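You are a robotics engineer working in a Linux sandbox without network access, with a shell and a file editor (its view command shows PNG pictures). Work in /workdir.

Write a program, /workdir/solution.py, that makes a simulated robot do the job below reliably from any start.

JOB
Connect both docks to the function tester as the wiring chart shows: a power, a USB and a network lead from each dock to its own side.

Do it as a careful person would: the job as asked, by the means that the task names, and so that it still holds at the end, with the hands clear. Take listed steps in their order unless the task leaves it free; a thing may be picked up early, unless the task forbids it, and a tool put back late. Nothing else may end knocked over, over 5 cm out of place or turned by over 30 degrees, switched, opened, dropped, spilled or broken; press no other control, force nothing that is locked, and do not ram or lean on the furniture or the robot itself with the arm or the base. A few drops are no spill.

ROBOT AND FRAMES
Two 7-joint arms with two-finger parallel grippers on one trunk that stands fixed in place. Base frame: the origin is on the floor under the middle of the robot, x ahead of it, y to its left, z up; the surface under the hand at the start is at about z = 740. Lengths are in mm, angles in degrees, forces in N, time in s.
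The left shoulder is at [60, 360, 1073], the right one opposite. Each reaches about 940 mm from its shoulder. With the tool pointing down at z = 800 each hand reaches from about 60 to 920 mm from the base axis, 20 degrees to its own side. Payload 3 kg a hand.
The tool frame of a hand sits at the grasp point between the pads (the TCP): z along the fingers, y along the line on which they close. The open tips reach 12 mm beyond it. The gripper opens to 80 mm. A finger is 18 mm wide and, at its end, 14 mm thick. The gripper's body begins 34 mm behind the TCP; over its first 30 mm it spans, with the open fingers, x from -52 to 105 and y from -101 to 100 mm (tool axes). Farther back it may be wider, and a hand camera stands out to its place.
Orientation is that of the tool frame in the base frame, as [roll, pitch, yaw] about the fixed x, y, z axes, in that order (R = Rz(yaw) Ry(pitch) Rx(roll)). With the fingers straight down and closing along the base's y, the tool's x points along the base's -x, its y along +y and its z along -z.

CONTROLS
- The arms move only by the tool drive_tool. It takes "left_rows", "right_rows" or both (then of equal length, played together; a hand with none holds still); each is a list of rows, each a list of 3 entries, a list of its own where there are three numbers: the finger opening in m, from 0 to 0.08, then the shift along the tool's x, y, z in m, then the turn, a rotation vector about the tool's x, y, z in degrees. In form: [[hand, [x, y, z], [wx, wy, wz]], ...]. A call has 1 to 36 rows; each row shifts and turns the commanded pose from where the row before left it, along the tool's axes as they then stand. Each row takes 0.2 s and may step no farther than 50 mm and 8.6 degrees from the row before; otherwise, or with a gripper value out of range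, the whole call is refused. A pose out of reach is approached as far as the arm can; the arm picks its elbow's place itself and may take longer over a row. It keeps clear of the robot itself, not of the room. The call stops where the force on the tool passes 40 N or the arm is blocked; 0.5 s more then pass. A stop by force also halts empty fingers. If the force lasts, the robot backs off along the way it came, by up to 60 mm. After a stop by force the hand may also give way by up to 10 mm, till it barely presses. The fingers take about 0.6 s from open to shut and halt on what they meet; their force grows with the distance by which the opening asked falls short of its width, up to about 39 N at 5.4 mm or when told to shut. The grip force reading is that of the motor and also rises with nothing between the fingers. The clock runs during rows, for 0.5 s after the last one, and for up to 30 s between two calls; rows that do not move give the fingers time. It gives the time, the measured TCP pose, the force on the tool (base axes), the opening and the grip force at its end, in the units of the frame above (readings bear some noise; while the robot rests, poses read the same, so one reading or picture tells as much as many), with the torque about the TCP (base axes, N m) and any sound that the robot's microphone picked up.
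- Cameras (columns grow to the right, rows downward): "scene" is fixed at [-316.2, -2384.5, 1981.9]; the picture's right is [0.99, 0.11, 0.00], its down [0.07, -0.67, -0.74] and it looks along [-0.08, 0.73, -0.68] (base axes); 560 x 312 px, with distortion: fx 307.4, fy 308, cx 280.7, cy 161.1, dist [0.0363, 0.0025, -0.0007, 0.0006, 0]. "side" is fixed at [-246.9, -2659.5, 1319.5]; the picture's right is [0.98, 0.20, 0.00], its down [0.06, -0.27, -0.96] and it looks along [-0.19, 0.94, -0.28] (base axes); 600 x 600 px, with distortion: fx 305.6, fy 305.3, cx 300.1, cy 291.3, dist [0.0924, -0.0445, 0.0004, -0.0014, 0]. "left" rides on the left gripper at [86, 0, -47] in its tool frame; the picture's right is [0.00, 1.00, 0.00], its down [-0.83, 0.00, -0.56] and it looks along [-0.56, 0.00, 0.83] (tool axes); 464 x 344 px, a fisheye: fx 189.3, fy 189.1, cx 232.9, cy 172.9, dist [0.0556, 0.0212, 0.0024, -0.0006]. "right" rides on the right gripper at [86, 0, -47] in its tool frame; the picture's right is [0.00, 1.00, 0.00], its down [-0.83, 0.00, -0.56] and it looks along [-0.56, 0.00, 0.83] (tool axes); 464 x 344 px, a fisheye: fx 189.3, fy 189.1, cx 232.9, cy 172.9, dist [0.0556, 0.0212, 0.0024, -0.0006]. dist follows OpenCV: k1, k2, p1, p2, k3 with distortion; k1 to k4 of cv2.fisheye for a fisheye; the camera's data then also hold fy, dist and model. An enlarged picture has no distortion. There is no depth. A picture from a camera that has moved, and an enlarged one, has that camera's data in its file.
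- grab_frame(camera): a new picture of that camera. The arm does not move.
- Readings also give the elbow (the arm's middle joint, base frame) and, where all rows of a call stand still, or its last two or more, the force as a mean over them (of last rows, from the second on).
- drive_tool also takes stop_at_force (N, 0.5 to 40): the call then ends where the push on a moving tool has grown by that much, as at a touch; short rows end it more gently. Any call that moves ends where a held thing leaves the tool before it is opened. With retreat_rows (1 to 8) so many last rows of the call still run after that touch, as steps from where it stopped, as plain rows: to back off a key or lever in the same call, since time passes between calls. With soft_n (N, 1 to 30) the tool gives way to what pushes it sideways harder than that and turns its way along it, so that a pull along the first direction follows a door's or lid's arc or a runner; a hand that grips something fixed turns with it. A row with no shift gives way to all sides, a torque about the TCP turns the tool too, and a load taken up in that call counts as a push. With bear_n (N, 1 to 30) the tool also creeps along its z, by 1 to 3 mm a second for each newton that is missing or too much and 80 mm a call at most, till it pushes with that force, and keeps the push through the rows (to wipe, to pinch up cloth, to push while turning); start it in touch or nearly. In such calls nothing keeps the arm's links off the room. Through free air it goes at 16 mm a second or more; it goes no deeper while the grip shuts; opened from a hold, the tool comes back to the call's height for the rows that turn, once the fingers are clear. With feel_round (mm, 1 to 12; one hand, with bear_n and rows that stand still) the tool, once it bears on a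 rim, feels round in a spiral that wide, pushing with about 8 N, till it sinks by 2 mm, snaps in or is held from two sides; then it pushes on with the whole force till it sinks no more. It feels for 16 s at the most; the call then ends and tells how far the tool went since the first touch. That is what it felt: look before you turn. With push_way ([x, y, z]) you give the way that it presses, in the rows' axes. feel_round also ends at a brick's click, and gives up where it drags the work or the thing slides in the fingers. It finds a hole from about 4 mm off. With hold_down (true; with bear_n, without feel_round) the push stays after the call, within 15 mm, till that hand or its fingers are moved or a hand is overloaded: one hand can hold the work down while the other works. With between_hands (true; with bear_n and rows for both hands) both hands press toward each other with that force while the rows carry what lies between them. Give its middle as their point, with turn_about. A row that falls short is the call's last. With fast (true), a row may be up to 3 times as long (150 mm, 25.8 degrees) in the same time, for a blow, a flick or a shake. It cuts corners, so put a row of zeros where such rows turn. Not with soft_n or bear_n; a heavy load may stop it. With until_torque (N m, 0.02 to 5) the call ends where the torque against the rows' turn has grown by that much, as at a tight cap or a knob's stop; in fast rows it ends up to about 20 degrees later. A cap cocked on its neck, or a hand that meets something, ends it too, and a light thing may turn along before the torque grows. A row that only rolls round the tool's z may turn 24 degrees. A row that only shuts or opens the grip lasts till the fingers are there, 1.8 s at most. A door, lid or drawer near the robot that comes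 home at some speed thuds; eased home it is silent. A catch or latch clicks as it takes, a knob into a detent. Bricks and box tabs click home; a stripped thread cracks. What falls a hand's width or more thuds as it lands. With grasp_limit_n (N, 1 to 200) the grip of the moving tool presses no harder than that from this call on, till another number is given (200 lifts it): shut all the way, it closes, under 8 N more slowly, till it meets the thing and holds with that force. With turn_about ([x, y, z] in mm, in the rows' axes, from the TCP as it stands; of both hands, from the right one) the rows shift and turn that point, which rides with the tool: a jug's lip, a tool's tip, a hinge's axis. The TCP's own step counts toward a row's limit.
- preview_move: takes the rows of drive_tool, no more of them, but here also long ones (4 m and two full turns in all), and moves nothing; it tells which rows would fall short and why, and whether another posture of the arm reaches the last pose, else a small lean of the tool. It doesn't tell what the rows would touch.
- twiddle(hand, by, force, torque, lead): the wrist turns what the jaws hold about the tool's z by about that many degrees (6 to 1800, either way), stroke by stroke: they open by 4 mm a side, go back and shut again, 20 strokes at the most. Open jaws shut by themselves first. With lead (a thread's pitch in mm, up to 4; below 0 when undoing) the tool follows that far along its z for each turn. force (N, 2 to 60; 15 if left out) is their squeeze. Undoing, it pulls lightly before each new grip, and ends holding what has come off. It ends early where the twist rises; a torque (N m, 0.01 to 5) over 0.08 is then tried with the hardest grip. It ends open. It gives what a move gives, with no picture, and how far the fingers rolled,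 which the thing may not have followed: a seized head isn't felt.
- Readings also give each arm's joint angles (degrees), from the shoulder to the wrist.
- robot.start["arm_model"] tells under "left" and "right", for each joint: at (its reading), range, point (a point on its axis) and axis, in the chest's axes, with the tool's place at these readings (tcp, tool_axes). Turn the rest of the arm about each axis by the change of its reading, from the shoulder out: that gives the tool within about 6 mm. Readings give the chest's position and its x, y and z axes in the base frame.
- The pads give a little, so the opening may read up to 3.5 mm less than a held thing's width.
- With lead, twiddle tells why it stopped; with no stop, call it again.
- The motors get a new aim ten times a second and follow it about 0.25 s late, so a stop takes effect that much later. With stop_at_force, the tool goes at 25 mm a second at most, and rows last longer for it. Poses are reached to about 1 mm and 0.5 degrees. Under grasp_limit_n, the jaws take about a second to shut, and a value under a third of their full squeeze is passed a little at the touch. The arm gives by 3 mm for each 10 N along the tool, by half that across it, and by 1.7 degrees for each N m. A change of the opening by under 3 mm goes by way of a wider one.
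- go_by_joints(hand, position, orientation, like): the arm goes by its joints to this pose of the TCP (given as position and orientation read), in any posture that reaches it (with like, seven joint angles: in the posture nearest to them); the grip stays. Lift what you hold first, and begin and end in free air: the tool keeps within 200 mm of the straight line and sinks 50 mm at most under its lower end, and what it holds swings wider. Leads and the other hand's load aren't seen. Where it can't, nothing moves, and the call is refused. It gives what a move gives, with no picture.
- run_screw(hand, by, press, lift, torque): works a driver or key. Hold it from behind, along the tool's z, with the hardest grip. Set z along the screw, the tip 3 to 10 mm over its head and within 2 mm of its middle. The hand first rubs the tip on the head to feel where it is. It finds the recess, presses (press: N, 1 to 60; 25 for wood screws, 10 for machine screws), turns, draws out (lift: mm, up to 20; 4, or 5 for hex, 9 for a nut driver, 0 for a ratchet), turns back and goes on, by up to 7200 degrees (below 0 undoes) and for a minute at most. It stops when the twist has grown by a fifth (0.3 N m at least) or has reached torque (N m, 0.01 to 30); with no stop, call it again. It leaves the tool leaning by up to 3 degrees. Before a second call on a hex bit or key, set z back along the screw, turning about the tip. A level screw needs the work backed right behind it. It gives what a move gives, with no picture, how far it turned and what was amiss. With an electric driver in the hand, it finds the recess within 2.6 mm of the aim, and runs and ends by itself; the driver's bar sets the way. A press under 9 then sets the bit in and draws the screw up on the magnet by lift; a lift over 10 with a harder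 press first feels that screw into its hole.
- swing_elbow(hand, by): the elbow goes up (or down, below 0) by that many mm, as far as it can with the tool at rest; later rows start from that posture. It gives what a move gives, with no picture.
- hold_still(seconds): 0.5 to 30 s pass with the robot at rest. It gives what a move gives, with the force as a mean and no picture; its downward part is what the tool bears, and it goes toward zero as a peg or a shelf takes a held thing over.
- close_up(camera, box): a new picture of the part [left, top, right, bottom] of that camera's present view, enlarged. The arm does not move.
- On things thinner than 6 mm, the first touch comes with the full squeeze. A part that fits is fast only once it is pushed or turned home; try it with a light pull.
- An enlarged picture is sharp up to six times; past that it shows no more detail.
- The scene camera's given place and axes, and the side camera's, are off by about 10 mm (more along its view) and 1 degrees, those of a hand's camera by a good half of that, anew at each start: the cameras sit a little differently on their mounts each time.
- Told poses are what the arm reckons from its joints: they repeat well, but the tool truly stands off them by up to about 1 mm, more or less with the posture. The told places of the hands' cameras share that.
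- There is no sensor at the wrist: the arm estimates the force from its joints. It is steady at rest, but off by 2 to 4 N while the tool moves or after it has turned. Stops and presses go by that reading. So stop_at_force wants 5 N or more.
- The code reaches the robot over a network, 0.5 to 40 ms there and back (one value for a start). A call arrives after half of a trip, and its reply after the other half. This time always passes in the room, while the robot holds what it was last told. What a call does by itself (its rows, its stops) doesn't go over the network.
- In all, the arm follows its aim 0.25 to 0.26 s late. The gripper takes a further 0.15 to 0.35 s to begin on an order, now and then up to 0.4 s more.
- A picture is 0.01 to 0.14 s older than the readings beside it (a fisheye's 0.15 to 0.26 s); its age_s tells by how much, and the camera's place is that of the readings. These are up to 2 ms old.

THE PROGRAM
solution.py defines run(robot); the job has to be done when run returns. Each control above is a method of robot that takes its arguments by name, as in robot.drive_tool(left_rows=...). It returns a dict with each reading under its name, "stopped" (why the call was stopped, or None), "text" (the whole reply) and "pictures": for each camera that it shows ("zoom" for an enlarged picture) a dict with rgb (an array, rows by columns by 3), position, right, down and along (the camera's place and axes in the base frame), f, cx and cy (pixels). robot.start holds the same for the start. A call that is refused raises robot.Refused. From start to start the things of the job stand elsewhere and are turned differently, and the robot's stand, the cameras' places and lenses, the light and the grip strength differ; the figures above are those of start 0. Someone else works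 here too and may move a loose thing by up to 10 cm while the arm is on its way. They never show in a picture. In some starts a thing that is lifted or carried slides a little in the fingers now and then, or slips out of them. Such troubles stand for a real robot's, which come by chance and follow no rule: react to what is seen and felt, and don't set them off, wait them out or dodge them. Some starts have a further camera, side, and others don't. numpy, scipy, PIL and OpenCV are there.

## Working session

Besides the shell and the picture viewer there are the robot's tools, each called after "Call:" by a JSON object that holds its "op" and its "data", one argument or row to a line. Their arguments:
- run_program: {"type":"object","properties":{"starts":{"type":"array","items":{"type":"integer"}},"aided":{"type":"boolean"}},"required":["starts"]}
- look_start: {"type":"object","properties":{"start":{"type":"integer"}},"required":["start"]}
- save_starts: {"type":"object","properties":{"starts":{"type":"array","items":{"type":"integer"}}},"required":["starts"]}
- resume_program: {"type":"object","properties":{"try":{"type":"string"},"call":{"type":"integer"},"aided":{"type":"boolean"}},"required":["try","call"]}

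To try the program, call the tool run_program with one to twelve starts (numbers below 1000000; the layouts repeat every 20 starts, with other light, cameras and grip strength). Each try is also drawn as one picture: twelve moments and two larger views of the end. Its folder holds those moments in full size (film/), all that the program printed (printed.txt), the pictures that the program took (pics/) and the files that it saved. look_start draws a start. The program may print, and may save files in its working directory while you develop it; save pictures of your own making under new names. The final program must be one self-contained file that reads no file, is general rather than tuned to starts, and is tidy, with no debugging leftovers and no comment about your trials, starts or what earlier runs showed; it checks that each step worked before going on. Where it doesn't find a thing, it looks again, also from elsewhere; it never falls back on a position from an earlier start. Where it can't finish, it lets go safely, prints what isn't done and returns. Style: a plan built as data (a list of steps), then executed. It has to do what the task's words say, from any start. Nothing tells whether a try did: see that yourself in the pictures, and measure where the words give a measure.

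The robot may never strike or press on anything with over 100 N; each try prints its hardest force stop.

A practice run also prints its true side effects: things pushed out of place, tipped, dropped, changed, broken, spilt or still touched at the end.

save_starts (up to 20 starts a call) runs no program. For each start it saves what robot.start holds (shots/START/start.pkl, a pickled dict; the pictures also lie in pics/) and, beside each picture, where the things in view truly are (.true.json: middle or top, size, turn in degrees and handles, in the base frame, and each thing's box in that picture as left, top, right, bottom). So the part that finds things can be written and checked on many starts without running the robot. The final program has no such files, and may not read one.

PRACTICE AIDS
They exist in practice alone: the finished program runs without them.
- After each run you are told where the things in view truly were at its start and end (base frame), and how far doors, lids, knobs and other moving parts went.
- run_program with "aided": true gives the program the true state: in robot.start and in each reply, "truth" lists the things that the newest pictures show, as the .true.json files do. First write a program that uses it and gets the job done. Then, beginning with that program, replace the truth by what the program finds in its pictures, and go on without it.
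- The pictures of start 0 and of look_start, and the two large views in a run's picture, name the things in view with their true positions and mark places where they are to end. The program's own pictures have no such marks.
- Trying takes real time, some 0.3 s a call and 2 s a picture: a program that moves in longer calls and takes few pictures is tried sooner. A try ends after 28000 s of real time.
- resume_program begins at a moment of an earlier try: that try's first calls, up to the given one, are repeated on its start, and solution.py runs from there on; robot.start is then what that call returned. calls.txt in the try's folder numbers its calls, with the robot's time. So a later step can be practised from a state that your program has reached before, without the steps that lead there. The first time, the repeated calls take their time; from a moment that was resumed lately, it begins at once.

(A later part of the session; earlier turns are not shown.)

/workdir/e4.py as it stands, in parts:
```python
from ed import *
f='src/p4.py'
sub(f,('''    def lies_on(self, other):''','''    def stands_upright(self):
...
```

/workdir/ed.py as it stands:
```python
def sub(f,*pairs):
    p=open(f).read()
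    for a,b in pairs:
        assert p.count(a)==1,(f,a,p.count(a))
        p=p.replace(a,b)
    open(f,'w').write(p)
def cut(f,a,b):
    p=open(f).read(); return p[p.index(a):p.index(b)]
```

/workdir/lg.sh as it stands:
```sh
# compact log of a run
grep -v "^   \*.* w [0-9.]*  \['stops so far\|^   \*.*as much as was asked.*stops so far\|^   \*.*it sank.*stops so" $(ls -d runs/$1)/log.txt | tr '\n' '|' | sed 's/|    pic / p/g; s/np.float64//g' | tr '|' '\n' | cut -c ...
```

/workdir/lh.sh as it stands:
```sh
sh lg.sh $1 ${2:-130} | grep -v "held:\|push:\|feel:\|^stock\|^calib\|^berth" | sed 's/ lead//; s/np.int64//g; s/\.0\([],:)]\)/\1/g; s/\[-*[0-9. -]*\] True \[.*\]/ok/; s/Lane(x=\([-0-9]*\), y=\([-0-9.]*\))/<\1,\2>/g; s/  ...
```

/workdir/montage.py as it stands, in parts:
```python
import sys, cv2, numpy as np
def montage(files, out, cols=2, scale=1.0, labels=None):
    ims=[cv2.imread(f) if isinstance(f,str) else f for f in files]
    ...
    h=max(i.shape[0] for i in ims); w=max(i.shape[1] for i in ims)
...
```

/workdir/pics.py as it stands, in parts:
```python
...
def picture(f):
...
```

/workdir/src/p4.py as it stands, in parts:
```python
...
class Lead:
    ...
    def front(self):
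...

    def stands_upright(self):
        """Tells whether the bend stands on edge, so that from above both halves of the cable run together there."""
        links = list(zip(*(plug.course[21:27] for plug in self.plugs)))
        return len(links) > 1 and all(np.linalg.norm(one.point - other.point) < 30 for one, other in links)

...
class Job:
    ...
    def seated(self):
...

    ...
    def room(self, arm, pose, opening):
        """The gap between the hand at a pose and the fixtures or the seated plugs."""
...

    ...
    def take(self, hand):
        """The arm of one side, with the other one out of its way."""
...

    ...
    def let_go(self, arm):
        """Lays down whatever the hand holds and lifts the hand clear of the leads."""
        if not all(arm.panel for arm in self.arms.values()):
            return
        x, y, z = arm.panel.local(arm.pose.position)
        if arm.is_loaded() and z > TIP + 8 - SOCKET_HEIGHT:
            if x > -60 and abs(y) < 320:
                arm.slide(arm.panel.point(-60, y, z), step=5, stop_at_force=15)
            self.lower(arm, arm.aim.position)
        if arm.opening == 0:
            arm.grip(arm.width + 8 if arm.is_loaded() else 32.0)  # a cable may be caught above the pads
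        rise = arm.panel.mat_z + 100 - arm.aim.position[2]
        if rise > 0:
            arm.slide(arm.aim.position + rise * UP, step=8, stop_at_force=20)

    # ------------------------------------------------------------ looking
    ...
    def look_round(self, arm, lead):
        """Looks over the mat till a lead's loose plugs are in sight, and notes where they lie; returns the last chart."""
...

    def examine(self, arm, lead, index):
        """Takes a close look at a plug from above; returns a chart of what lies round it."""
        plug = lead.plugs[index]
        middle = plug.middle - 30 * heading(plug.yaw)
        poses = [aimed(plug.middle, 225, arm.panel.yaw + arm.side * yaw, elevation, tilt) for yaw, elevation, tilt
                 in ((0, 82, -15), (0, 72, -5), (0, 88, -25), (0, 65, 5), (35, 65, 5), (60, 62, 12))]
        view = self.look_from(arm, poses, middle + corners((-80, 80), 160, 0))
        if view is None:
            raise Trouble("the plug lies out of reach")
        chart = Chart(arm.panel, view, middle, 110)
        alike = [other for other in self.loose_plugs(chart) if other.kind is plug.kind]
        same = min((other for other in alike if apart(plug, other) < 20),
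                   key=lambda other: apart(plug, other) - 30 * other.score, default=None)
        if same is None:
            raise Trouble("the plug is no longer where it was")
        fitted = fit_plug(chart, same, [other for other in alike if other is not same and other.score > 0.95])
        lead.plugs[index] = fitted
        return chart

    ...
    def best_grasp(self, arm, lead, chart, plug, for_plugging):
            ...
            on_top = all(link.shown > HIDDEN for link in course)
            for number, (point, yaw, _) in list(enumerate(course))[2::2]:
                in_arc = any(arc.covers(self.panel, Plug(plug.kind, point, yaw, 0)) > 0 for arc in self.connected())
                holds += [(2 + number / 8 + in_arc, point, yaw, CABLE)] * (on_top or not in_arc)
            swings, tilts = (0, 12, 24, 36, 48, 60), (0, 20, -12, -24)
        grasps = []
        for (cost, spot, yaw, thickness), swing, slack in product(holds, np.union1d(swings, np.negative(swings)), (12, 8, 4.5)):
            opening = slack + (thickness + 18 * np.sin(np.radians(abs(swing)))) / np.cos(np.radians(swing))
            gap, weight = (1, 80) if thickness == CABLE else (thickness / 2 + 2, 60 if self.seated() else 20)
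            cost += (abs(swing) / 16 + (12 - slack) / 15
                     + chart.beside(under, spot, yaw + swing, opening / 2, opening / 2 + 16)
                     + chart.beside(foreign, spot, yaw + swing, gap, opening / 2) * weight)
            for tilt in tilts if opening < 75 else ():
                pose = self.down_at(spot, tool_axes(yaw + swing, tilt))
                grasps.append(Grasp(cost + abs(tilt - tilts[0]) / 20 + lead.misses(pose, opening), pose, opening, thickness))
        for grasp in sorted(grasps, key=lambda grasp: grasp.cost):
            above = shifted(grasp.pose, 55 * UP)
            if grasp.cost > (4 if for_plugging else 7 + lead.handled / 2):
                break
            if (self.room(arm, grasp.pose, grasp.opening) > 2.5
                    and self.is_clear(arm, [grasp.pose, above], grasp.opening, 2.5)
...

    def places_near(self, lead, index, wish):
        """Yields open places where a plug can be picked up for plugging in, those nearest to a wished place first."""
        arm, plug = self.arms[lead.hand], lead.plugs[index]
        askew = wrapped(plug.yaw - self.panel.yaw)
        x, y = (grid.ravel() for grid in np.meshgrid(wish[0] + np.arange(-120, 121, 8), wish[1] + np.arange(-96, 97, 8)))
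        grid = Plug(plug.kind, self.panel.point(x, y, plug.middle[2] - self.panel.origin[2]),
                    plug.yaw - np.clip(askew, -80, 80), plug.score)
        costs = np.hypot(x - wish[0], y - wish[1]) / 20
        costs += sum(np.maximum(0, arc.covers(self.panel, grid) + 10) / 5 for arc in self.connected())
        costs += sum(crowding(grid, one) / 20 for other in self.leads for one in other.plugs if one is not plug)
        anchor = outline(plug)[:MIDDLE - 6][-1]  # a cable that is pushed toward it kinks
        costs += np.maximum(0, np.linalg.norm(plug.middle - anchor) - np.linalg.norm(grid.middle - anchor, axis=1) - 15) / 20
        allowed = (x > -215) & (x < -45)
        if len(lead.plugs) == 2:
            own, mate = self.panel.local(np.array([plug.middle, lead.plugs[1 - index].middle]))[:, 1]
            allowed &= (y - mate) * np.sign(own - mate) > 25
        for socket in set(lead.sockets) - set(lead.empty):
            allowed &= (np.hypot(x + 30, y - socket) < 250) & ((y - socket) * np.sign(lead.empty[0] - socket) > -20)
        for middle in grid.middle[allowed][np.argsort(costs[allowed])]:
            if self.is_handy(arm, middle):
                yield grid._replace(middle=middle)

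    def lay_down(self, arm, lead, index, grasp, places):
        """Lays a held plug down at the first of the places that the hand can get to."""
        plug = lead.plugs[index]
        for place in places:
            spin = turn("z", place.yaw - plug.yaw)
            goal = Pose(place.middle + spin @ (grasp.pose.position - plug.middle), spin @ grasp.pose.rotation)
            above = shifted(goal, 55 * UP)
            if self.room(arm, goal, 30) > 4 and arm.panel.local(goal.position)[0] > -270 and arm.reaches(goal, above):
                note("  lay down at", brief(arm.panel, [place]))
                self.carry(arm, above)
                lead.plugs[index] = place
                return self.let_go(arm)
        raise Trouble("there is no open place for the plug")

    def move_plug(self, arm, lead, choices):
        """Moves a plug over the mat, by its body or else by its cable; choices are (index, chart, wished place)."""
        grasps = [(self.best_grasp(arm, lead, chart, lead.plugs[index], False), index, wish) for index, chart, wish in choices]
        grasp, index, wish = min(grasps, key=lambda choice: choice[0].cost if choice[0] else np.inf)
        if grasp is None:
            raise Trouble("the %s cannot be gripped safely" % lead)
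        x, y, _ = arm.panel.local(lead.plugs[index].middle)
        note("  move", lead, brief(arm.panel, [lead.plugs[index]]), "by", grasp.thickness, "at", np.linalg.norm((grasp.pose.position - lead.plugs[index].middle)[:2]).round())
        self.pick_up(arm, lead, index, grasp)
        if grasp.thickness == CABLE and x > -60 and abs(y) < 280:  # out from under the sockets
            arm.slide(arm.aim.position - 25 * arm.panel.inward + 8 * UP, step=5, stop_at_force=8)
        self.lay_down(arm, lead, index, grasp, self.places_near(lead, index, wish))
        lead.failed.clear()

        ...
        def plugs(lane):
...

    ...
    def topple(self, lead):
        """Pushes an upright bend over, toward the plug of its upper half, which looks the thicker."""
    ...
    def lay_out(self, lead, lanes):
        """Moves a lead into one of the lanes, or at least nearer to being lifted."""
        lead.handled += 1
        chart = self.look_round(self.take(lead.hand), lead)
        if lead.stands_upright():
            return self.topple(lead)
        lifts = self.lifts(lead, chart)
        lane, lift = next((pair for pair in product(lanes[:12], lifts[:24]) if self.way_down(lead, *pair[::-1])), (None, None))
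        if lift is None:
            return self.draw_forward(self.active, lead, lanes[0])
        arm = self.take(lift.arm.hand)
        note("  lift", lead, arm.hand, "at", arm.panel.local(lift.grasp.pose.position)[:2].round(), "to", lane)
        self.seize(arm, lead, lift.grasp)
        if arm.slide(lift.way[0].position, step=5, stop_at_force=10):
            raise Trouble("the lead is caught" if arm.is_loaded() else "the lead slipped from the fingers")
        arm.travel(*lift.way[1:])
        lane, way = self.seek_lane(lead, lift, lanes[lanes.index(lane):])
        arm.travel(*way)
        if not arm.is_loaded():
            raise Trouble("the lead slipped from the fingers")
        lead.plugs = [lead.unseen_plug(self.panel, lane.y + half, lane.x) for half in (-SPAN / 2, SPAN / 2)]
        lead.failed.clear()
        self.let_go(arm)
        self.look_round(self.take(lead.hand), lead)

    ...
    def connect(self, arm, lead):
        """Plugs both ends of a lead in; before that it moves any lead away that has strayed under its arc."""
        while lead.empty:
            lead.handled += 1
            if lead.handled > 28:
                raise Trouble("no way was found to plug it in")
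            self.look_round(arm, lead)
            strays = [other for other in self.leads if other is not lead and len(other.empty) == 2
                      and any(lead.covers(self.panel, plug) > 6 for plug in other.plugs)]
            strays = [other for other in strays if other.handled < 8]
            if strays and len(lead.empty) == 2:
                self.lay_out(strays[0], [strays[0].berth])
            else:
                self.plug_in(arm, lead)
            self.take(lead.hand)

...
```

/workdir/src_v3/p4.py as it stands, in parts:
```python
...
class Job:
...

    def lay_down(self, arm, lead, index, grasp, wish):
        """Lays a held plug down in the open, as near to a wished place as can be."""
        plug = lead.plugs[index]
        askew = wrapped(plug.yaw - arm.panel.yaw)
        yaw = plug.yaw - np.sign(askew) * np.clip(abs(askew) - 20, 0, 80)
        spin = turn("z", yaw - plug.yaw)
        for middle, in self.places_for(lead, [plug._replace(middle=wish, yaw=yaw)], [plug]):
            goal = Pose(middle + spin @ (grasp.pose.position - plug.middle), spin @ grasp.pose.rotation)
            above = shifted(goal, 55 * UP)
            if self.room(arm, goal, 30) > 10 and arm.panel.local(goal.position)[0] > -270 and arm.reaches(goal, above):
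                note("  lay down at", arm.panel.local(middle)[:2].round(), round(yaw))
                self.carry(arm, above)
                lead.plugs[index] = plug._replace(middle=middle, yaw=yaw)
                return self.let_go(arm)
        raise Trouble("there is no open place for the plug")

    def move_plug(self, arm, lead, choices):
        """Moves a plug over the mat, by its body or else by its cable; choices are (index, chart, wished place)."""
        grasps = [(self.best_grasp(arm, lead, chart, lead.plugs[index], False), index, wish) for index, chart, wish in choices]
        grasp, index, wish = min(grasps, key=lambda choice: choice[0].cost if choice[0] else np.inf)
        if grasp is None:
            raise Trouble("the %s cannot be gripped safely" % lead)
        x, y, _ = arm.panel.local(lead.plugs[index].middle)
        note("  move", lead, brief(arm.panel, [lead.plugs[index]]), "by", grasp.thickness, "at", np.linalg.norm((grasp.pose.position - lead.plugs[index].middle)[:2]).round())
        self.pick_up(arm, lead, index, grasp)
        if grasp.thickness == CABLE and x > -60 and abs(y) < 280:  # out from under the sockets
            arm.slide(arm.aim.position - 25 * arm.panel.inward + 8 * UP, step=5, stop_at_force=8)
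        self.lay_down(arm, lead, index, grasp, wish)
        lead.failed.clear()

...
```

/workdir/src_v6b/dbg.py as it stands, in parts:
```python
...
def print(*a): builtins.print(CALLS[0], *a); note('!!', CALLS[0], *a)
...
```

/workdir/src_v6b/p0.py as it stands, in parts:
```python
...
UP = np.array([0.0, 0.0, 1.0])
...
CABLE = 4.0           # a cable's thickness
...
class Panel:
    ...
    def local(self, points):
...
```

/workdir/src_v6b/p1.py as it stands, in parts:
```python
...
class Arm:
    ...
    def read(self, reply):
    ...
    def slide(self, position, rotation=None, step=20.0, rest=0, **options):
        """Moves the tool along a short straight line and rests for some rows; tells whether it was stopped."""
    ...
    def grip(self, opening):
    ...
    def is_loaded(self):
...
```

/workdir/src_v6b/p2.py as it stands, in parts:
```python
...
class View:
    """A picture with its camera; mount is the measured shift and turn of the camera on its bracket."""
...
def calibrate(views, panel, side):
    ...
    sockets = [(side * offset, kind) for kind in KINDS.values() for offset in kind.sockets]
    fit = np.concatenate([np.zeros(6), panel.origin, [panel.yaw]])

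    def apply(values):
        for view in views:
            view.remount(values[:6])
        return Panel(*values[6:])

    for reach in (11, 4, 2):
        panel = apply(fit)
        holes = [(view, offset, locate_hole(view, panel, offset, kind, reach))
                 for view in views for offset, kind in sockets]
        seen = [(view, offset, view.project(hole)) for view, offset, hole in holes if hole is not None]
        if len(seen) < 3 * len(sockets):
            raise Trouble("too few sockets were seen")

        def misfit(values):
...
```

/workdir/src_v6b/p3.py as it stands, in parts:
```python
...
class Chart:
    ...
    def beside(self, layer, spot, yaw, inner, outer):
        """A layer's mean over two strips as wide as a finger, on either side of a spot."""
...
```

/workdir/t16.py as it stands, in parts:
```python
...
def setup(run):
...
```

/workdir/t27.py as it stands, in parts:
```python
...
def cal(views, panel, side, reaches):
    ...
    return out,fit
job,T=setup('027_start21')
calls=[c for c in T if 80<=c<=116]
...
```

```bash
cd /workdir && python3 - <<'E'
s=open('t27.py').read()
s=s[:s.index("job,T=setup")]+'''
rng=np.random.default_rng(1)
for run in ('027_start21','027_start36','027_start34','027_start23'):
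  job,T=setup(run); L=open('runs/%s/log.txt'%run).read().split('\\n')
  i=[i for i,l in enumerate(L) if l.startswith('calibrated')][-1]
  calls=[int(l.split()[1]) for l in L[i-12:i] if l.startswith('    pic')][-8:]
  true=job.arms['right'].mount
  for k in range(7):
    pics=[picture(T[c]) for c in calls]
    extra=np.r_[rng.normal(0,8,2),rng.normal(0,14),rng.normal(0,.8,3)]
    for p in pics:
        v=View(p,true-extra); p['position']=v.origin; p['right'],p['down'],p['along']=v.axes.T
    views=[View(p,np.zeros(6)) for p in pics]
    res=[cal(views,job.arms['left'].panel,-1,reaches) for reaches in ((22,8,4,2),(30,8,4,2),(30,12,4,2))]
    print(extra,[(o,None if f is None else round(float(abs(f[6:9]-job.arms['right'].panel.origin).max()),2)) for o,f in res])
'''
open('t27.py','w').write(s)
E
python3 t27.py
```

```text
[ 2.76  6.57  4.63 -1.04  0.72  0.36] [([42, 42, 42, 42], 0.0), ([42, 42, 42, 42], 0.0), ([42, 42, 42, 42], 0.0)]
[-4.3   4.65  5.1   0.24  0.02  0.44] [([42, 42, 42, 42], 0.0), ([42, 42, 42, 42], 0.0), ([42, 42, 42, 42], 0.0)]
[-5.89 -1.3  -6.75  0.48  0.03 -0.23] [([42, 42, 42, 42], 0.01), ([42, 42, 42, 42], 0.01), ([42, 42, 42, 42], 0.01)]
[-6.26 -2.06  0.11 -0.22  1.04  0.81] [([42, 42, 42, 42], 0.0), ([42, 42, 42, 42], 0.0), ([42, 42, 42, 42], 0.0)]
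[-21.69 -15.11  -2.45  -0.34   0.17   0.17] [([17, 39, 42, 42], 0.01), ([35, 42, 42, 42], 0.01), ([35, 42, 42, 42], 0.01)]
[16.94 -8.9  -5.29  1.63  0.52  0.53] [([17, 18, 42, 42], 0.01), ([37, 42, 42, 42], 0.01), ([37, 42, 42, 42], 0.01)]
[ -4.11 -13.18   2.34   0.09  -0.98  -0.55] [([38, 42, 42, 42], 0.01), ([42, 42, 42, 42], 0.01), ([42, 42, 42, 42], 0.01)]
[-0.58 -7.56 -1.38  0.08  0.03 -0.41] [([42, 42, 42, 42], 0.02), ([42, 42, 42, 42], 0.02), ([42, 42, 42, 42], 0.02)]
[ 4.75  7.13  4.49 -0.65  0.59 -0.4 ] [([41, 42, 42, 42], 0.02), ([40, 42, 42, 42], 0.02), ([40, 42, 42, 42], 0.02)]
[ 7.03 -8.57 12.8  -0.02 -1.   -0.25] [([42, 42, 42, 42], 0.01), ([42, 42, 42, 42], 0.01), ([42, 42, 42, 42], 0.01)]
[  0.43   2.18 -13.75  -0.89   0.16  -0.37] [([38, 42, 42, 42], 0.03), ([37, 42, 42, 42], 0.03), ([37, 42, 42, 42], 0.03)]
[  1.88   6.08 -23.08   0.2    0.98  -0.24] [([34, 42, 42, 42], 0.02), ([33, 42, 42, 42], 0.02), ([33, 42, 42, 42], 0.02)]
[-6.49  6.02  3.55  0.72 -0.28 -1.19] [([42, 42, 42, 42], 0.03), ([42, 42, 42, 42], 0.03), ([42, 42, 42, 42], 0.03)]
[-0.88 -3.57 10.85  0.15 -1.3  -0.96] [([42, 42, 42, 42], 0.02), ([42, 42, 42, 42], 0.02), ([42, 42, 42, 42], 0.02)]
[ 7.07  5.44 -8.96 -0.    0.36  0.37] [([41, 42, 42, 42], 0.0), ([40, 42, 42, 42], 0.0), ([40, 42, 42, 42], 0.0)]
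[ 7.01  2.05 -1.33 -0.21  0.84 -1.8 ] [([41, 42, 42, 42], 0.01), ([40, 42, 42, 42], 0.01), ([40, 42, 42, 42], 0.01)]
[ -1.11   0.26 -19.95   0.27  -0.52   0.69] [([40, 42, 42, 42], 0.0), ([37, 42, 42, 42], 0.0), ([37, 42, 42, 42], 0.0)]
[-1.    5.35 17.06  0.31 -0.7  -1.21] [([42, 42, 42, 42], 0.01), ([42, 42, 42, 42], 0.01), ([42, 42, 42, 42], 0.01)]
[14.03 -0.89 -9.64  0.12 -0.15  0.68] [([40, 42, 42, 42], 0.0), ([40, 42, 42, 42], 0.0), ([40, 42, 42, 42], 0.0)]
[  0.27   0.11 -10.     0.38  -0.83   0.53] [([42, 42, 42, 42], 0.0), ([42, 42, 42, 42], 0.0), ([42, 42, 42, 42], 0.0)]
[ 12.19 -12.2  -34.53   0.49   2.04  -0.8 ] [([29, 22, 13, 42], 0.0), ([32, 42, 42, 42], 0.01), ([32, 42, 42, 42], 0.01)]
[-10.01   4.71 -11.77  -0.4   -0.28   0.43] [([40, 42, 42, 42], 0.0), ([35, 42, 42, 42], 0.0), ([35, 42, 42, 42], 0.0)]
[-3.24  2.22 -2.47 -0.68 -0.26 -0.76] [([42, 42, 42, 42], 0.0), ([41, 42, 42, 42], 0.0), ([41, 42, 42, 42], 0.0)]
[  0.05  -8.99 -15.3    1.17  -0.04  -0.04] [([38, 42, 42, 42], 0.0), ([36, 42, 42, 42], 0.0), ([36, 42, 42, 42], 0.0)]
[ 4.09 -3.37 -3.2   0.34  0.23 -0.93] [([39, 42, 42, 42], 0.0), ([38, 42, 42, 42], 0.0), ([38, 42, 42, 42], 0.0)]
[  6.67  -4.72 -14.79  -0.72  -0.31   1.3 ] [([37, 42, 42, 42], 0.01), ([35, 42, 42, 42], 0.01), ([35, 42, 42, 42], 0.01)]
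[ -9.4    1.28 -29.93  -0.     0.72  -0.19] [([31, 42, 42, 42], 0.0), ([28, 42, 42, 42], 0.0), ([28, 42, 42, 42], 0.0)]
[-5.03  1.85  9.8   0.53  1.58  0.17] [([42, 42, 42, 42], 0.0), ([41, 42, 42, 42], 0.0), ([41, 42, 42, 42], 0.0)]
```

```bash
cd /workdir && sh lh.sh 027_start38 400 | grep -v "^== .* plug .* ok p[0-9]*$" | cut -c1-230 | tail -32; sh lh.sh 027_start26 400 | grep -v "^== .* plug .* ok p[0-9]*$" | cut -c1-230 | tail -50
```

```text
lay out l.pow [<-155,54>, <-100,45>]  p311
== l.pow (-69,17 -12°) (-61,68 -12°) lift l.at [-229.   70.] to <-155,54> G cost 0.0 open 18 yaw -96 z 0.0 width 2.9 p329 p351
== l.pow (-155,20 0°) (-163,93 0°) p361
== r.USB [-68] (-145,-24 72°) p528 plug (-144,-24 71°) -> -68.0 0.0 G cost 0.0 open 29 yaw 71 z 0.2 width 16.0 ok p560 p564
inspect {-104: (-0.75), -32: (-0.5), -68: (-0.75), -184: (-0.25), -256: (-0.5), -220: (-0.5)} p575
== l.USB [220] (-71,331 66°) p684 plug (-71,329 68°) -> 220.0 None move l.USB (-71,329 68°) by 17.0 at 4.0 G cost 0.8 open 33 yaw 80 z 0.2 width 16.0 L (-76,307 0°)
   * 703 l [448.9 316.4 890.6] F [ 0.9 -0.3  0.3] w 24.1  ['heard: thud'] p706
== l.USB [220] (-37,292 42°) p710 plug (-37,290 41°) -> 220.0 None move l.USB (-37,290 41°) by 17.0 at 4.0 G cost 5.6 open 73 yaw 101 z 0.6 width 30.8
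!! 720 connect l.USB: the fingers shut to 30.8 mm instead of 17 mm p729
== l.USB [220] (-41,291 48°) p732 plug (-41,289 46°) -> 220.0 None move l.USB (-41,289 46°) by 4.0 at 93.0 G cost 6.0 open 12 yaw 48 z 3.8 width 0.0
!! 740 connect l.USB: the fingers shut to 0.0 mm instead of 4 mm p747
== l.USB [220] (-41,291 42°) p750 plug (-41,289 41°) -> 220.0 None move l.USB (-41,289 41°) by 4.0 at 122.0 G cost 6.7 open 16 yaw 44 z 3.5 width 0.0
!! 759 connect l.USB: the fingers shut to 0.0 mm instead of 4 mm p766
== l.USB [220] (-41,291 42°) p769 plug (-41,289 41°) -> 220.0 None move l.USB (-41,289 41°) by 4.0 at 112.0 G cost 6.7 open 16 yaw 48 z 3.6 width 0.0
!! 777 connect l.USB: the fingers shut to 0.0 mm instead of 4 mm p784
== l.USB [220] (-40,290 36°) p787 plug (-42,290 39°) -> 220.0 None move l.USB (-42,290 39°) by 4.0 at 92.0 G cost 6.5 open 20 yaw 63 z 4.3 width 0.0
!! 796 connect l.USB: the fingers shut to 0.0 mm instead of 4 mm p804
== l.USB [220] (-40,289 36°) p807 plug (-41,290 39°) -> 220.0 None move l.USB (-41,290 39°) by 4.0 at 102.0 G cost 6.9 open 16 yaw 48 z 3.8 width 0.0
!! 815 connect l.USB: the fingers shut to 0.0 mm instead of 4 mm p822
== l.USB [220] (-40,289 36°) p825 plug (-42,290 39°) -> 220.0 None move l.USB (-42,290 39°) by 4.0 at 82.0 G cost 7.1 open 20 yaw 29 z 4.1 width 0.0
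!! 833 connect l.USB: the fingers shut to 0.0 mm instead of 4 mm p840
== l.USB [220] (-40,290 36°) p843 plug (-41,290 39°) -> 220.0 None move l.USB (-41,290 39°) by 4.0 at 92.0 G cost 7.2 open 16 yaw 50 z 3.2 width 0.0
!! 856 connect l.USB: the fingers shut to 0.0 mm instead of 4 mm p868
== l.USB [220] (-40,290 36°) p871 plug (-42,290 39°) -> 220.0 None move l.USB (-42,290 39°) by 4.0 at 102.0 G cost 7.5 open 20 yaw 39 z 3.7 width 0.0
!! 880 connect l.USB: the fingers shut to 0.0 mm instead of 4 mm p887
== l.USB [220] (-40,290 36°) p890 plug (-42,290 38°) -> 220.0 None move l.USB (-42,290 38°) by 4.0 at 122.0 G cost 7.9 open 12 yaw 46 z 3.3 width 0.0
!! 898 connect l.USB: the fingers shut to 0.0 mm instead of 4 mm p905
== l.USB [220] (-40,289 36°) p908 plug (-42,290 38°) -> 220.0 None move l.USB (-42,290 38°) by 4.0 at 33.0 G cost 4.8 open 8 yaw 37 z 0.9 width 2.0 L (-52,292 0°) p931
== l.pow [104] (-147,19 -66°) p1003 plug (-147,20 -64°) -> 104.0 0.0 G cost 0.0 open 24 yaw -64 z 0.4 width 11.0 ok p1036 p1040
inspect {32: (-0.75), 68: (-0.75), 104: (-1), 256: (0), 220: (-0.5), 184: (-0.75)} p1052 p1056
inspect {-104: (-1), -32: (-0.75), -68: (-1), -184: (0), -256: (0), -220: (-0.25)}
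!! 1061 All sixs are plugged in.
== r.USB (-76,-59 0°) (-120,47 30°) p358 move r.USB (-119,45 28°) by 17.0 at 4.0 G cost 0.0 open 29 yaw 28 z -0.5 width 16.0 L (-77,0 0°) p375
== r.USB (-77,-58 0°) (-76,-0 0°)
lay out r.net [<-75,-254>, <-50,-335>]  p379
== r.net (-133,-284 -24°) (-99,-243 -30°) lift l.at [-257. -178.] to <-75,-254> G cost 0.7 open 18 yaw -115 z -0.4 width 2.5 p404
  taken <-75,-254> p431
== r.net (-80,-298 0°) (-72,-232 0°)
lay out r.USB [<-155,-54>, <-100,-55>]  p435
== r.USB (-77,-58 0°) (-76,-0 0°) lift r.at [-241.  -23.] to <-155,-54> G cost 0.0 open 18 yaw 92 z 0.4 width 3.0 p452 p470
== r.USB (-156,-87 0°) (-159,-21 0°)
lay out r.pow [<-100,-154>, <-50,-355>]  p473
== r.pow (-91,-184 24°) (-123,-154 48°) p476 move r.pow (-123,-154 47°) by 12.0 at 4.0 G cost 0.0 open 24 yaw 47 z -0.4 width 11.0 L (-62,-125 0°) p494
== r.pow (-82,-173 -24°) (-62,-124 0°) p497 move r.pow (-82,-174 -27°) by 12.0 at 4.0 G cost 0.0 open 24 yaw -27 z -0.1 width 11.0 L (-62,-183 0°) p515
== r.pow (-61,-184 0°) (-63,-129 18°)
lay out r.pow [<-100,-154>, <-50,-355>]  p518
== r.pow (-62,-183 0°) (-63,-128 18°) lift l.at [-228. -177.] to <-100,-154> G cost 3.0 open 13 yaw -38 z 3.0 width 0.0
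!! 535 sort_out right: the fingers shut to 0.0 mm instead of 4 mm p551 p555 p559 p569 p573 p578
lay out l.pow [<-155,54>, <-100,45>]  p581
== l.pow (-11,373 -12°) (-8,414 -12°) p586 move l.pow (-12,373 -13°) by 12.0 at 4.0 G cost 0.3 open 20 yaw -13 z 0.2 width 11.0 L (-52,380 0°) p606
== l.pow (-52,380 0°) (-10,413 -6°) p613 move l.pow (-10,413 -7°) by 12.0 at 4.0 G cost 0.0 open 24 yaw -7 z -0.0 width 11.0
!! 619 sort_out right: there is no open place for the plug p636 p640 p644 p654 p658 p663
lay out l.pow [<-155,54>, <-100,45>]  p666
== l.pow (-52,380 0°) (-10,413 -6°) p673 move l.pow (-10,413 -7°) by 12.0 at 4.0 G cost 2.8 open 28 yaw -19 z -0.4 width 11.0
!! 679 sort_out right: there is no open place for the plug p696 p700 p704 p714 p718 p723
lay out l.pow [<-155,54>, <-100,45>]  p726
== l.pow (-51,380 0°) (-11,412 -18°) p733 move l.pow (-11,412 -17°) by 4.0 at 33.0 G cost 2.9 open 16 yaw -15 z -0.9 width 2.8
!! 739 sort_out right: there is no open place for the plug p757 p761 p765 p775 p779 p784
lay out l.pow [<-155,54>, <-100,45>]  p787
== l.pow (-51,380 0°) (-11,412 -12°) p794 move l.pow (-11,412 -16°) by 4.0 at 33.0 G cost 3.5 open 20 yaw -28 z -0.2 width 2.0
!! 801 sort_out right: there is no open place for the plug p818 p822 p826 p836 p840 p845
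lay out r.pow [<-100,-154>, <-50,-355>]  p855
== r.pow (-63,-183 0°) (-65,-129 18°) lift l.at [-232. -168.] to <-100,-154> G cost 3.6 open 13 yaw -45 z -0.1 width 2.2 p880 p906
== r.pow (-94,-186 -12°) (-98,-166 -6°)
lay out r.pow [<-100,-154>, <-50,-355>]  p909
== r.pow (-93,-186 -12°) (-98,-166 -6°) lift l.at [-262. -156.] to <-100,-154> G cost 3.8 open 13 yaw -44 z 0.2 width 2.8 p933 p959
== r.pow (-94,-178 -12°) (-103,-157 -12°)
lay out r.pow [<-100,-154>, <-50,-355>]  p962
== r.pow (-95,-178 -12°) (-103,-158 -12°) lift r.at [-261. -134.] to <-100,-154> G cost 3.0 open 18 yaw 27 z -0.4 width 2.0 p977 p993
== r.pow (-95,-135 12°) (-106,-120 18°)
lay out r.pow [<-100,-154>, <-50,-355>]  p996
== r.pow (-96,-136 12°) (-106,-120 18°) lift l.at [-261. -176.] to <-100,-154> G cost 2.9 open 13 yaw -24 z 3.1 width 0.0
!! 1013 sort_out right: the fingers shut to 0.0 mm instead of 4 mm p1029 p1033 p1037 p1047 p1051 p1056
== r.pow (-97,-136 12° 1.27) (-105,-120 18° 1.29) p1069 plug (-96,-135 14°) -> -184.0 None p1072 plug (-104,-121 15°) -> -104.0 None move r.pow (-104,-121 15°) by 4.0 at 33.0 G cost 2.9 open 16 yaw 15 z 3.7 width 2.8 L (-115,-104 
== r.pow (-98,-129 0°) (-115,-104 0°) p1093 plug (-98,-130 -0°) -> -184.0 None move r.pow (-98,-130 -0°) by 4.0 at 53.0 G cost 3.0 open 12 yaw 1 z -0.0 width 2.2 L (-115,-160 0°) p1109
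== r.USB [-68] (-151,-24 72°) p1275 plug (-149,-24 71°) -> -68.0 0.0 G cost 0.0 open 29 yaw 71 z 0.4 width 16.0 ok p1307 p1311
inspect {-104: (-0.75), -32: (-0.5), -68: (-0.5), -184: (-0.25), -256: (-0.25), -220: (-0.25)} p1322
== l.USB [220] (-58,324 60°) p1424 plug (-59,323 63°) -> 220.0 None move l.USB (-59,323 63°) by 17.0 at 4.0 G cost 1.4 open 33 yaw 75 z -0.4 width 16.0 L (-77,309 0°) p1445
== l.pow [184] (-58,319 48°) p1520 plug (-59,318 50°) -> 184.0 1.5 G cost 1.5 open 33 yaw 26 z -0.2 width 11.0 ok p1549 p1553
inspect {32: (-0.5), 68: (-0.75), 104: (-0.5), 256: (-0.25), 220: (-0.5), 184: (-0.5)} p1565 p1569
inspect {-104: (-1), -32: (-0.75), -68: (-0.75), -184: (-0.5), -256: (-0.5), -220: (-0.5)}
!! 1574 All sixs are plugged in.
```

```bash
cd /workdir && sed -i 's/for reach in (11, 4, 2):/for reach in (30, 8, 4, 2):/' src/p2.py && grep -l thud runs/02[5-7]*/log.txt; grep -h thud runs/02[5-7]*/log.txt | cut -c1-200; sed -n 684,712p runs/027_start38/calls.txt | cut -c1-200; python3 pics.py 027_start38 5 0.7 652-750 908-935
```

```text
runs/026_start14/log.txt
runs/026_start16/log.txt
runs/026_start6/log.txt
runs/027_start21/log.txt
runs/027_start38/log.txt
   * 1346 r [337.6 -24.1 840.6] F [ 1.5  0.1 -0.3] w 24.1  ['heard: thud']
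   * 1001 r [ 560.4 -172.6  890.5] F [-0.1  0.2  0.9] w 19.2  ['heard: thud']
   * 871 l [ 397.1  272.7 1317. ] F [ 0.8 -0.1  1. ] w 10.8  ['heard: thud, thud']
   * 970 l [451.6 323.2 890.2] F [ 2.2  0.6 -1.3] w 24.3  ['heard: thud']
   * 703 l [448.9 316.4 890.6] F [ 0.9 -0.3  0.3] w 24.1  ['heard: thud']
684 1089.4 s close_up
685 1092.4 s drive_tool
686 1093.7 s go_by_joints
687 1095.0 s go_by_joints
688 1096.8 s go_by_joints
689 1098.2 s go_by_joints
690 1099.5 s go_by_joints
691 1100.6 s go_by_joints
692 1102.8 s drive_tool
693 1106.1 s drive_tool
694 1107.4 s drive_tool
695 1111.8 s drive_tool
696 1113.2 s go_by_joints
697 1114.5 s go_by_joints
698 1115.8 s go_by_joints
699 1117.9 s drive_tool
700 1121.2 s drive_tool
701 1126.9 s drive_tool
702 1130.9 s drive_tool
703 1132.6 s go_by_joints
704 1134.0 s go_by_joints
705 1135.0 s hold_still
706 1135.0 s close_up
707 1137.0 s go_by_joints
708 1138.6 s go_by_joints
709 1139.6 s hold_still
710 1139.6 s close_up
711 1143.1 s drive_tool
712 1144.2 s go_by_joints
```

View /workdir/v/a.png

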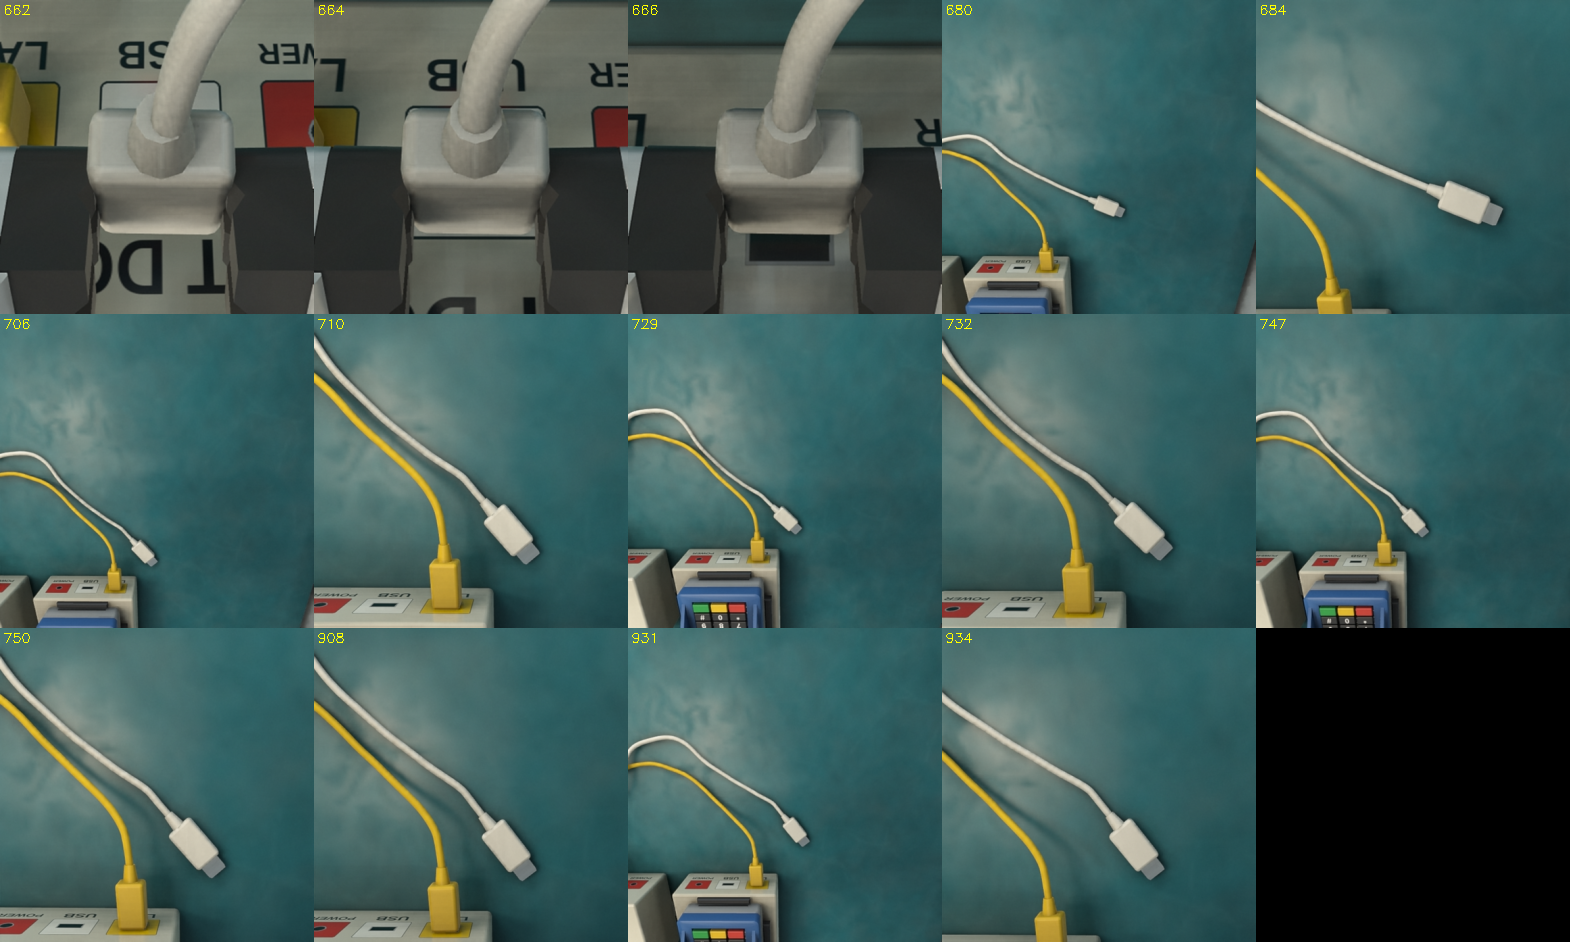

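```bash
cd /workdir && python3 pics.py 027_start26 6 0.55 473 494 515 518 855 906 909 959 962 993 996 1066-1110; cp v/a.png v/b.png; sh lh.sh 027_start36 400 | grep "r.pow" | cut -c1-230;  sh lh.sh 027_start39 400 | grep "r.pow" | cut -c1-230
```

```text
lay out r.pow [<-100,-154>, <-50,-335>]  p121
== r.pow (-49,-178 -12°) (-39,-128 -12°) lift r.at [-206. -116.] to <-100,-154> G cost 0.0 open 18 yaw -99 z -0.4 width 2.9 p141 p158
== r.pow (-99,-188 0°) (-98,-121 0°)
== r.pow (-99,-188 0°) (-99,-121 0°) p380 plug (-99,-121 1°) -> -104.0 0.0 G cost 0.0 open 24 yaw 1 z 0.5 width 11.2 ok p406
== r.pow [-184] (-95,-189 -24°) p409 plug (-95,-190 -27°) -> -184.0 0.0 G cost 0.0 open 24 yaw -27 z -0.2 width 11.2 ok p436
lay out r.pow [<-100,-154>, <-100,-155>]  p121
== r.pow (-69,-177 -30°) (-40,-134 -30°) lift r.at [-215. -125.] to <-100,-154> G cost 0.7 open 18 yaw -102 z 0.1 width 2.6 p140 p161
== r.pow (-107,-180 -12°) (-94,-128 -24°)
== r.pow (-109,-179 -12°) (-95,-128 -24°) p347 plug (-96,-127 -25°) -> -104.0 0.0 G cost 0.0 open 24 yaw -25 z 0.3 width 10.9 ok p374
== r.pow [-184] (-97,-182 -54°) p377 plug (-96,-183 -53°) -> -184.0 0.5 G cost 0.5 open 27 yaw -45 z 0.1 width 11.2 ok p405
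```

View /workdir/v/b.png

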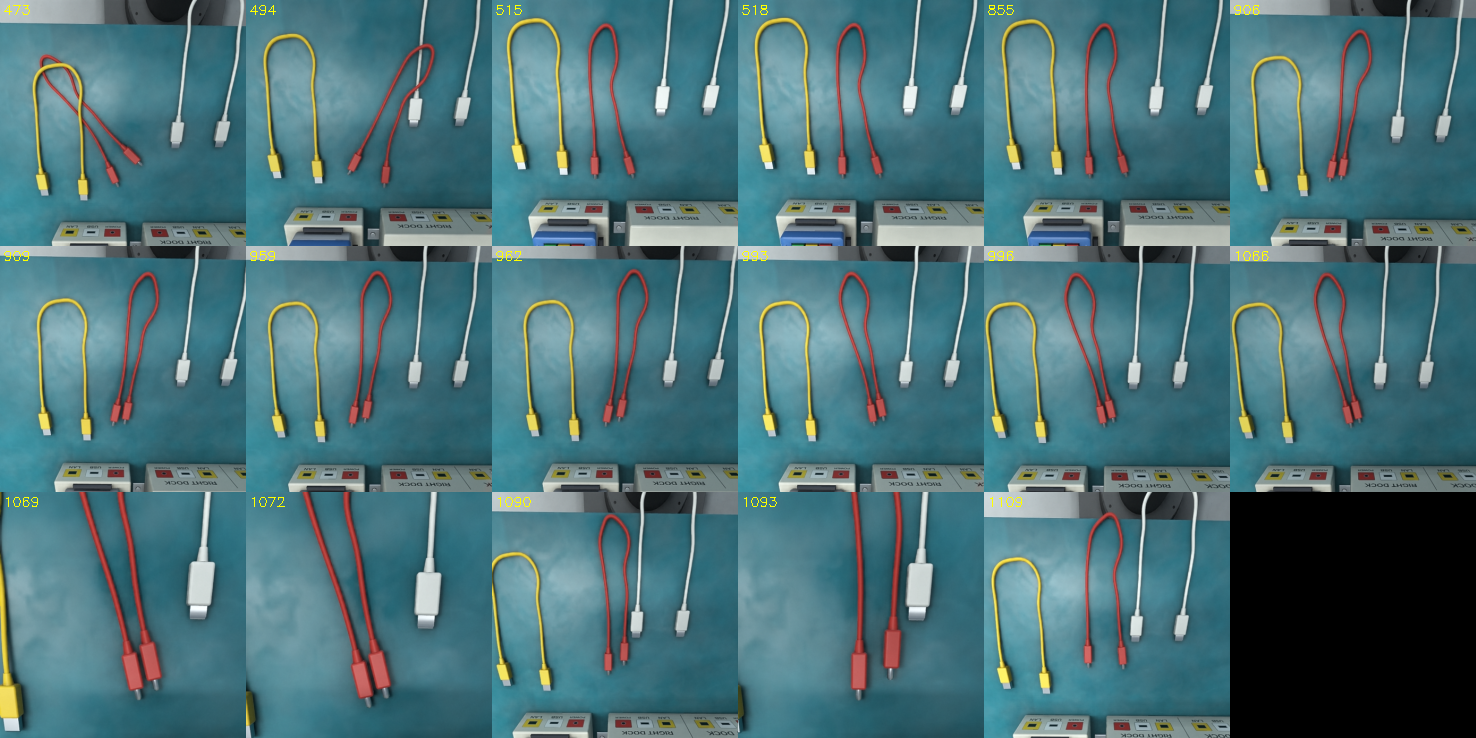

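```bash
cd /workdir && cat > e8.py <<'E'
from ed import *
sub('src/p4.py',
('''        if arm.opening == 0:
            arm.grip(arm.width + 8 if arm.is_loaded() else 32.0)  # a cable may be caught above the pads
        rise''','''        if arm.opening == 0:
            arm.grip(arm.width + 8 if arm.is_loaded() else 20.0)
            arm.slide(arm.aim.position + 16 * UP, step=5, stop_at_force=20)
            wide = [opening for opening in (46.0, 38.0) if self.room(arm, arm.aim, opening) > 2]
            arm.grip(max(wide + [30.0]))  # a plug that swings round may wedge itself between the fingers
        rise'''),
('''            gap, weight = (1, 80) if thickness == CABLE else (thickness / 2 + 2, 60 if self.seated() else 20)
            cost += (abs(swing) / 16 + (12 - slack) / 15
                     + chart.beside(under, spot, yaw + swing, opening / 2, opening / 2 + 16)
''','''            gap, weight = (1, 80) if thickness == CABLE else (thickness / 2 + 2, 60 if self.seated() else 20)
            flat = np.linalg.norm(spot - plug.middle) > 40  # fingers that land on another cable miss this one
            cost += (abs(swing) / 16 + (12 - slack) / 15
                     + chart.beside(under, spot, yaw + swing, opening / 2, opening / 2 + 16) * (1 + 2 * flat)
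'''),
('''    def places_near(self, lead, index, wish):
        """Yields open places where a plug can be picked up for plugging in, those nearest to a wished place first."""
        arm, plug = self.arms[lead.hand], lead.plugs[index]
''','''    def places_near(self, arm, lead, index, wish):
        """Yields open places where a plug can be picked up for plugging in, those nearest to a wished place first."""
        plug = lead.plugs[index]
'''),
('''    def lay_down(self, arm, lead, index, grasp, places):
        """Lays a held plug down at the first of the places that the hand can get to."""
        plug = lead.plugs[index]
        for place in places:
''','''    def lay_down(self, arm, lead, index, grasp, wish):
        """Lays a held plug down as near to a wished place as the hand can get."""
        plug = lead.plugs[index]
        for place in self.places_near(arm, lead, index, wish):
'''),
('''        self.lay_down(arm, lead, index, grasp, self.places_near(lead, index, wish))
        lead.failed.clear()''','''        self.lay_down(arm, lead, index, grasp, wish)
        lead.failed.clear()'''),
('''                self.lay_down(arm, lead, index, grasp, self.places_near(lead, index, wish))
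            raise''','''                self.lay_down(arm, lead, index, grasp, wish)
            raise'''),
('''    def examine(self, arm, lead, index):''','''    def look_for(self, lead):
        """Looks round for a lead with its own arm, or with the other one where it lies far on the other side."""
        y = self.panel.local(lead.front())[1] + 100 * lead.side
        return self.look_round(self.take("left" if y > 0 else "right"), lead)

    def examine(self, arm, lead, index):'''),
('''                self.let_go(arm)
                return self.look_round(self.take(lead.hand), lead)
''','''                self.let_go(arm)
                return self.look_for(lead)
'''),
('''        chart = self.look_round(self.take(lead.hand), lead)
        if lead.stands_upright():
            return self.topple(lead)
        lifts''','''        chart = self.look_for(lead)
        if lead.stands_upright():
            chart = self.topple(lead)
        lifts'''),
('''        self.let_go(arm)
        self.look_round(self.take(lead.hand), lead)

    def sort_out''','''        self.let_go(arm)
        self.look_for(lead)

    def sort_out'''),
('''            if strays and len(lead.empty) == 2:
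                self.lay_out(strays[0], [strays[0].berth])
''','''            strays += [lead] * (lead.stands_upright() and lead.handled < 9)
            if strays and len(lead.empty) == 2:
                self.lay_out(strays[0], [strays[0].berth])
'''),
('''        links = list(zip(*(plug.course[21:27] for plug in self.plugs)))
        return len(links) > 1 and''','''        links = list(zip(*(plug.course[21:27] for plug in self.plugs)))
        return len(self.plugs) == 2 and len(links) > 1 and'''),
)
E
python3 e8.py && sh build.sh && sed -n '/def middle_grips/,/def lifts/p;/def connect(/,/checking/p' src/p4.py
```

```text
    def middle_grips(self, lead, chart):
        """Places near the middle of a cable where it can be gripped alone: cost, link and opening, the best first."""
        grips = []
        for plug in lead.plugs:
            under, foreign = self.hindrances(chart, plug, plug.course[MIDDLE - 12:])
            for number in range(MIDDLE - 6, min(MIDDLE + 1, len(plug.course) - 3)):
                point, yaw, _ = link = plug.course[number]
                askew = abs(np.cos(np.radians(yaw - bearing(lead.front() - point))))
                cost, opening = min((6 * chart.beside(under, point, yaw, opening / 2, opening / 2 + 16) + (18 - opening) / 10
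                                     + 80 * chart.beside(foreign, point, yaw, 1, opening / 2), opening) for opening in (18, 13, 9))
                if min(near.shown for near in plug.course[number - 2:number + 3]) > HIDDEN:
                    grips.append((cost + (MIDDLE - number) / 3 + 20 * max(0, askew - 0.75), link, opening))
        return sorted((grip for grip in grips if grip[0] < min(0.5 + 1.5 * lead.handled, 5)), key=lambda grip: grip[0])

    def lifts(self, lead, chart):
    def connect(self, arm, lead):
        """Plugs both ends of a lead in; before that it moves any lead away that has strayed under its arc."""
        while lead.empty:
            lead.handled += 1
            if lead.handled > 28:
                raise Trouble("no way was found to plug it in")
            self.look_round(arm, lead)
            strays = [other for other in self.leads if other is not lead and len(other.empty) == 2
                      and any(lead.covers(self.panel, plug) > 6 for plug in other.plugs)]
            strays = [other for other in strays if other.handled < 8]
            strays += [lead] * (lead.stands_upright() and lead.handled < 9)
            if strays and len(lead.empty) == 2:
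                self.lay_out(strays[0], [strays[0].berth])
            else:
                self.plug_in(arm, lead)
            self.take(lead.hand)

    # ------------------------------------------------------------ checking
```

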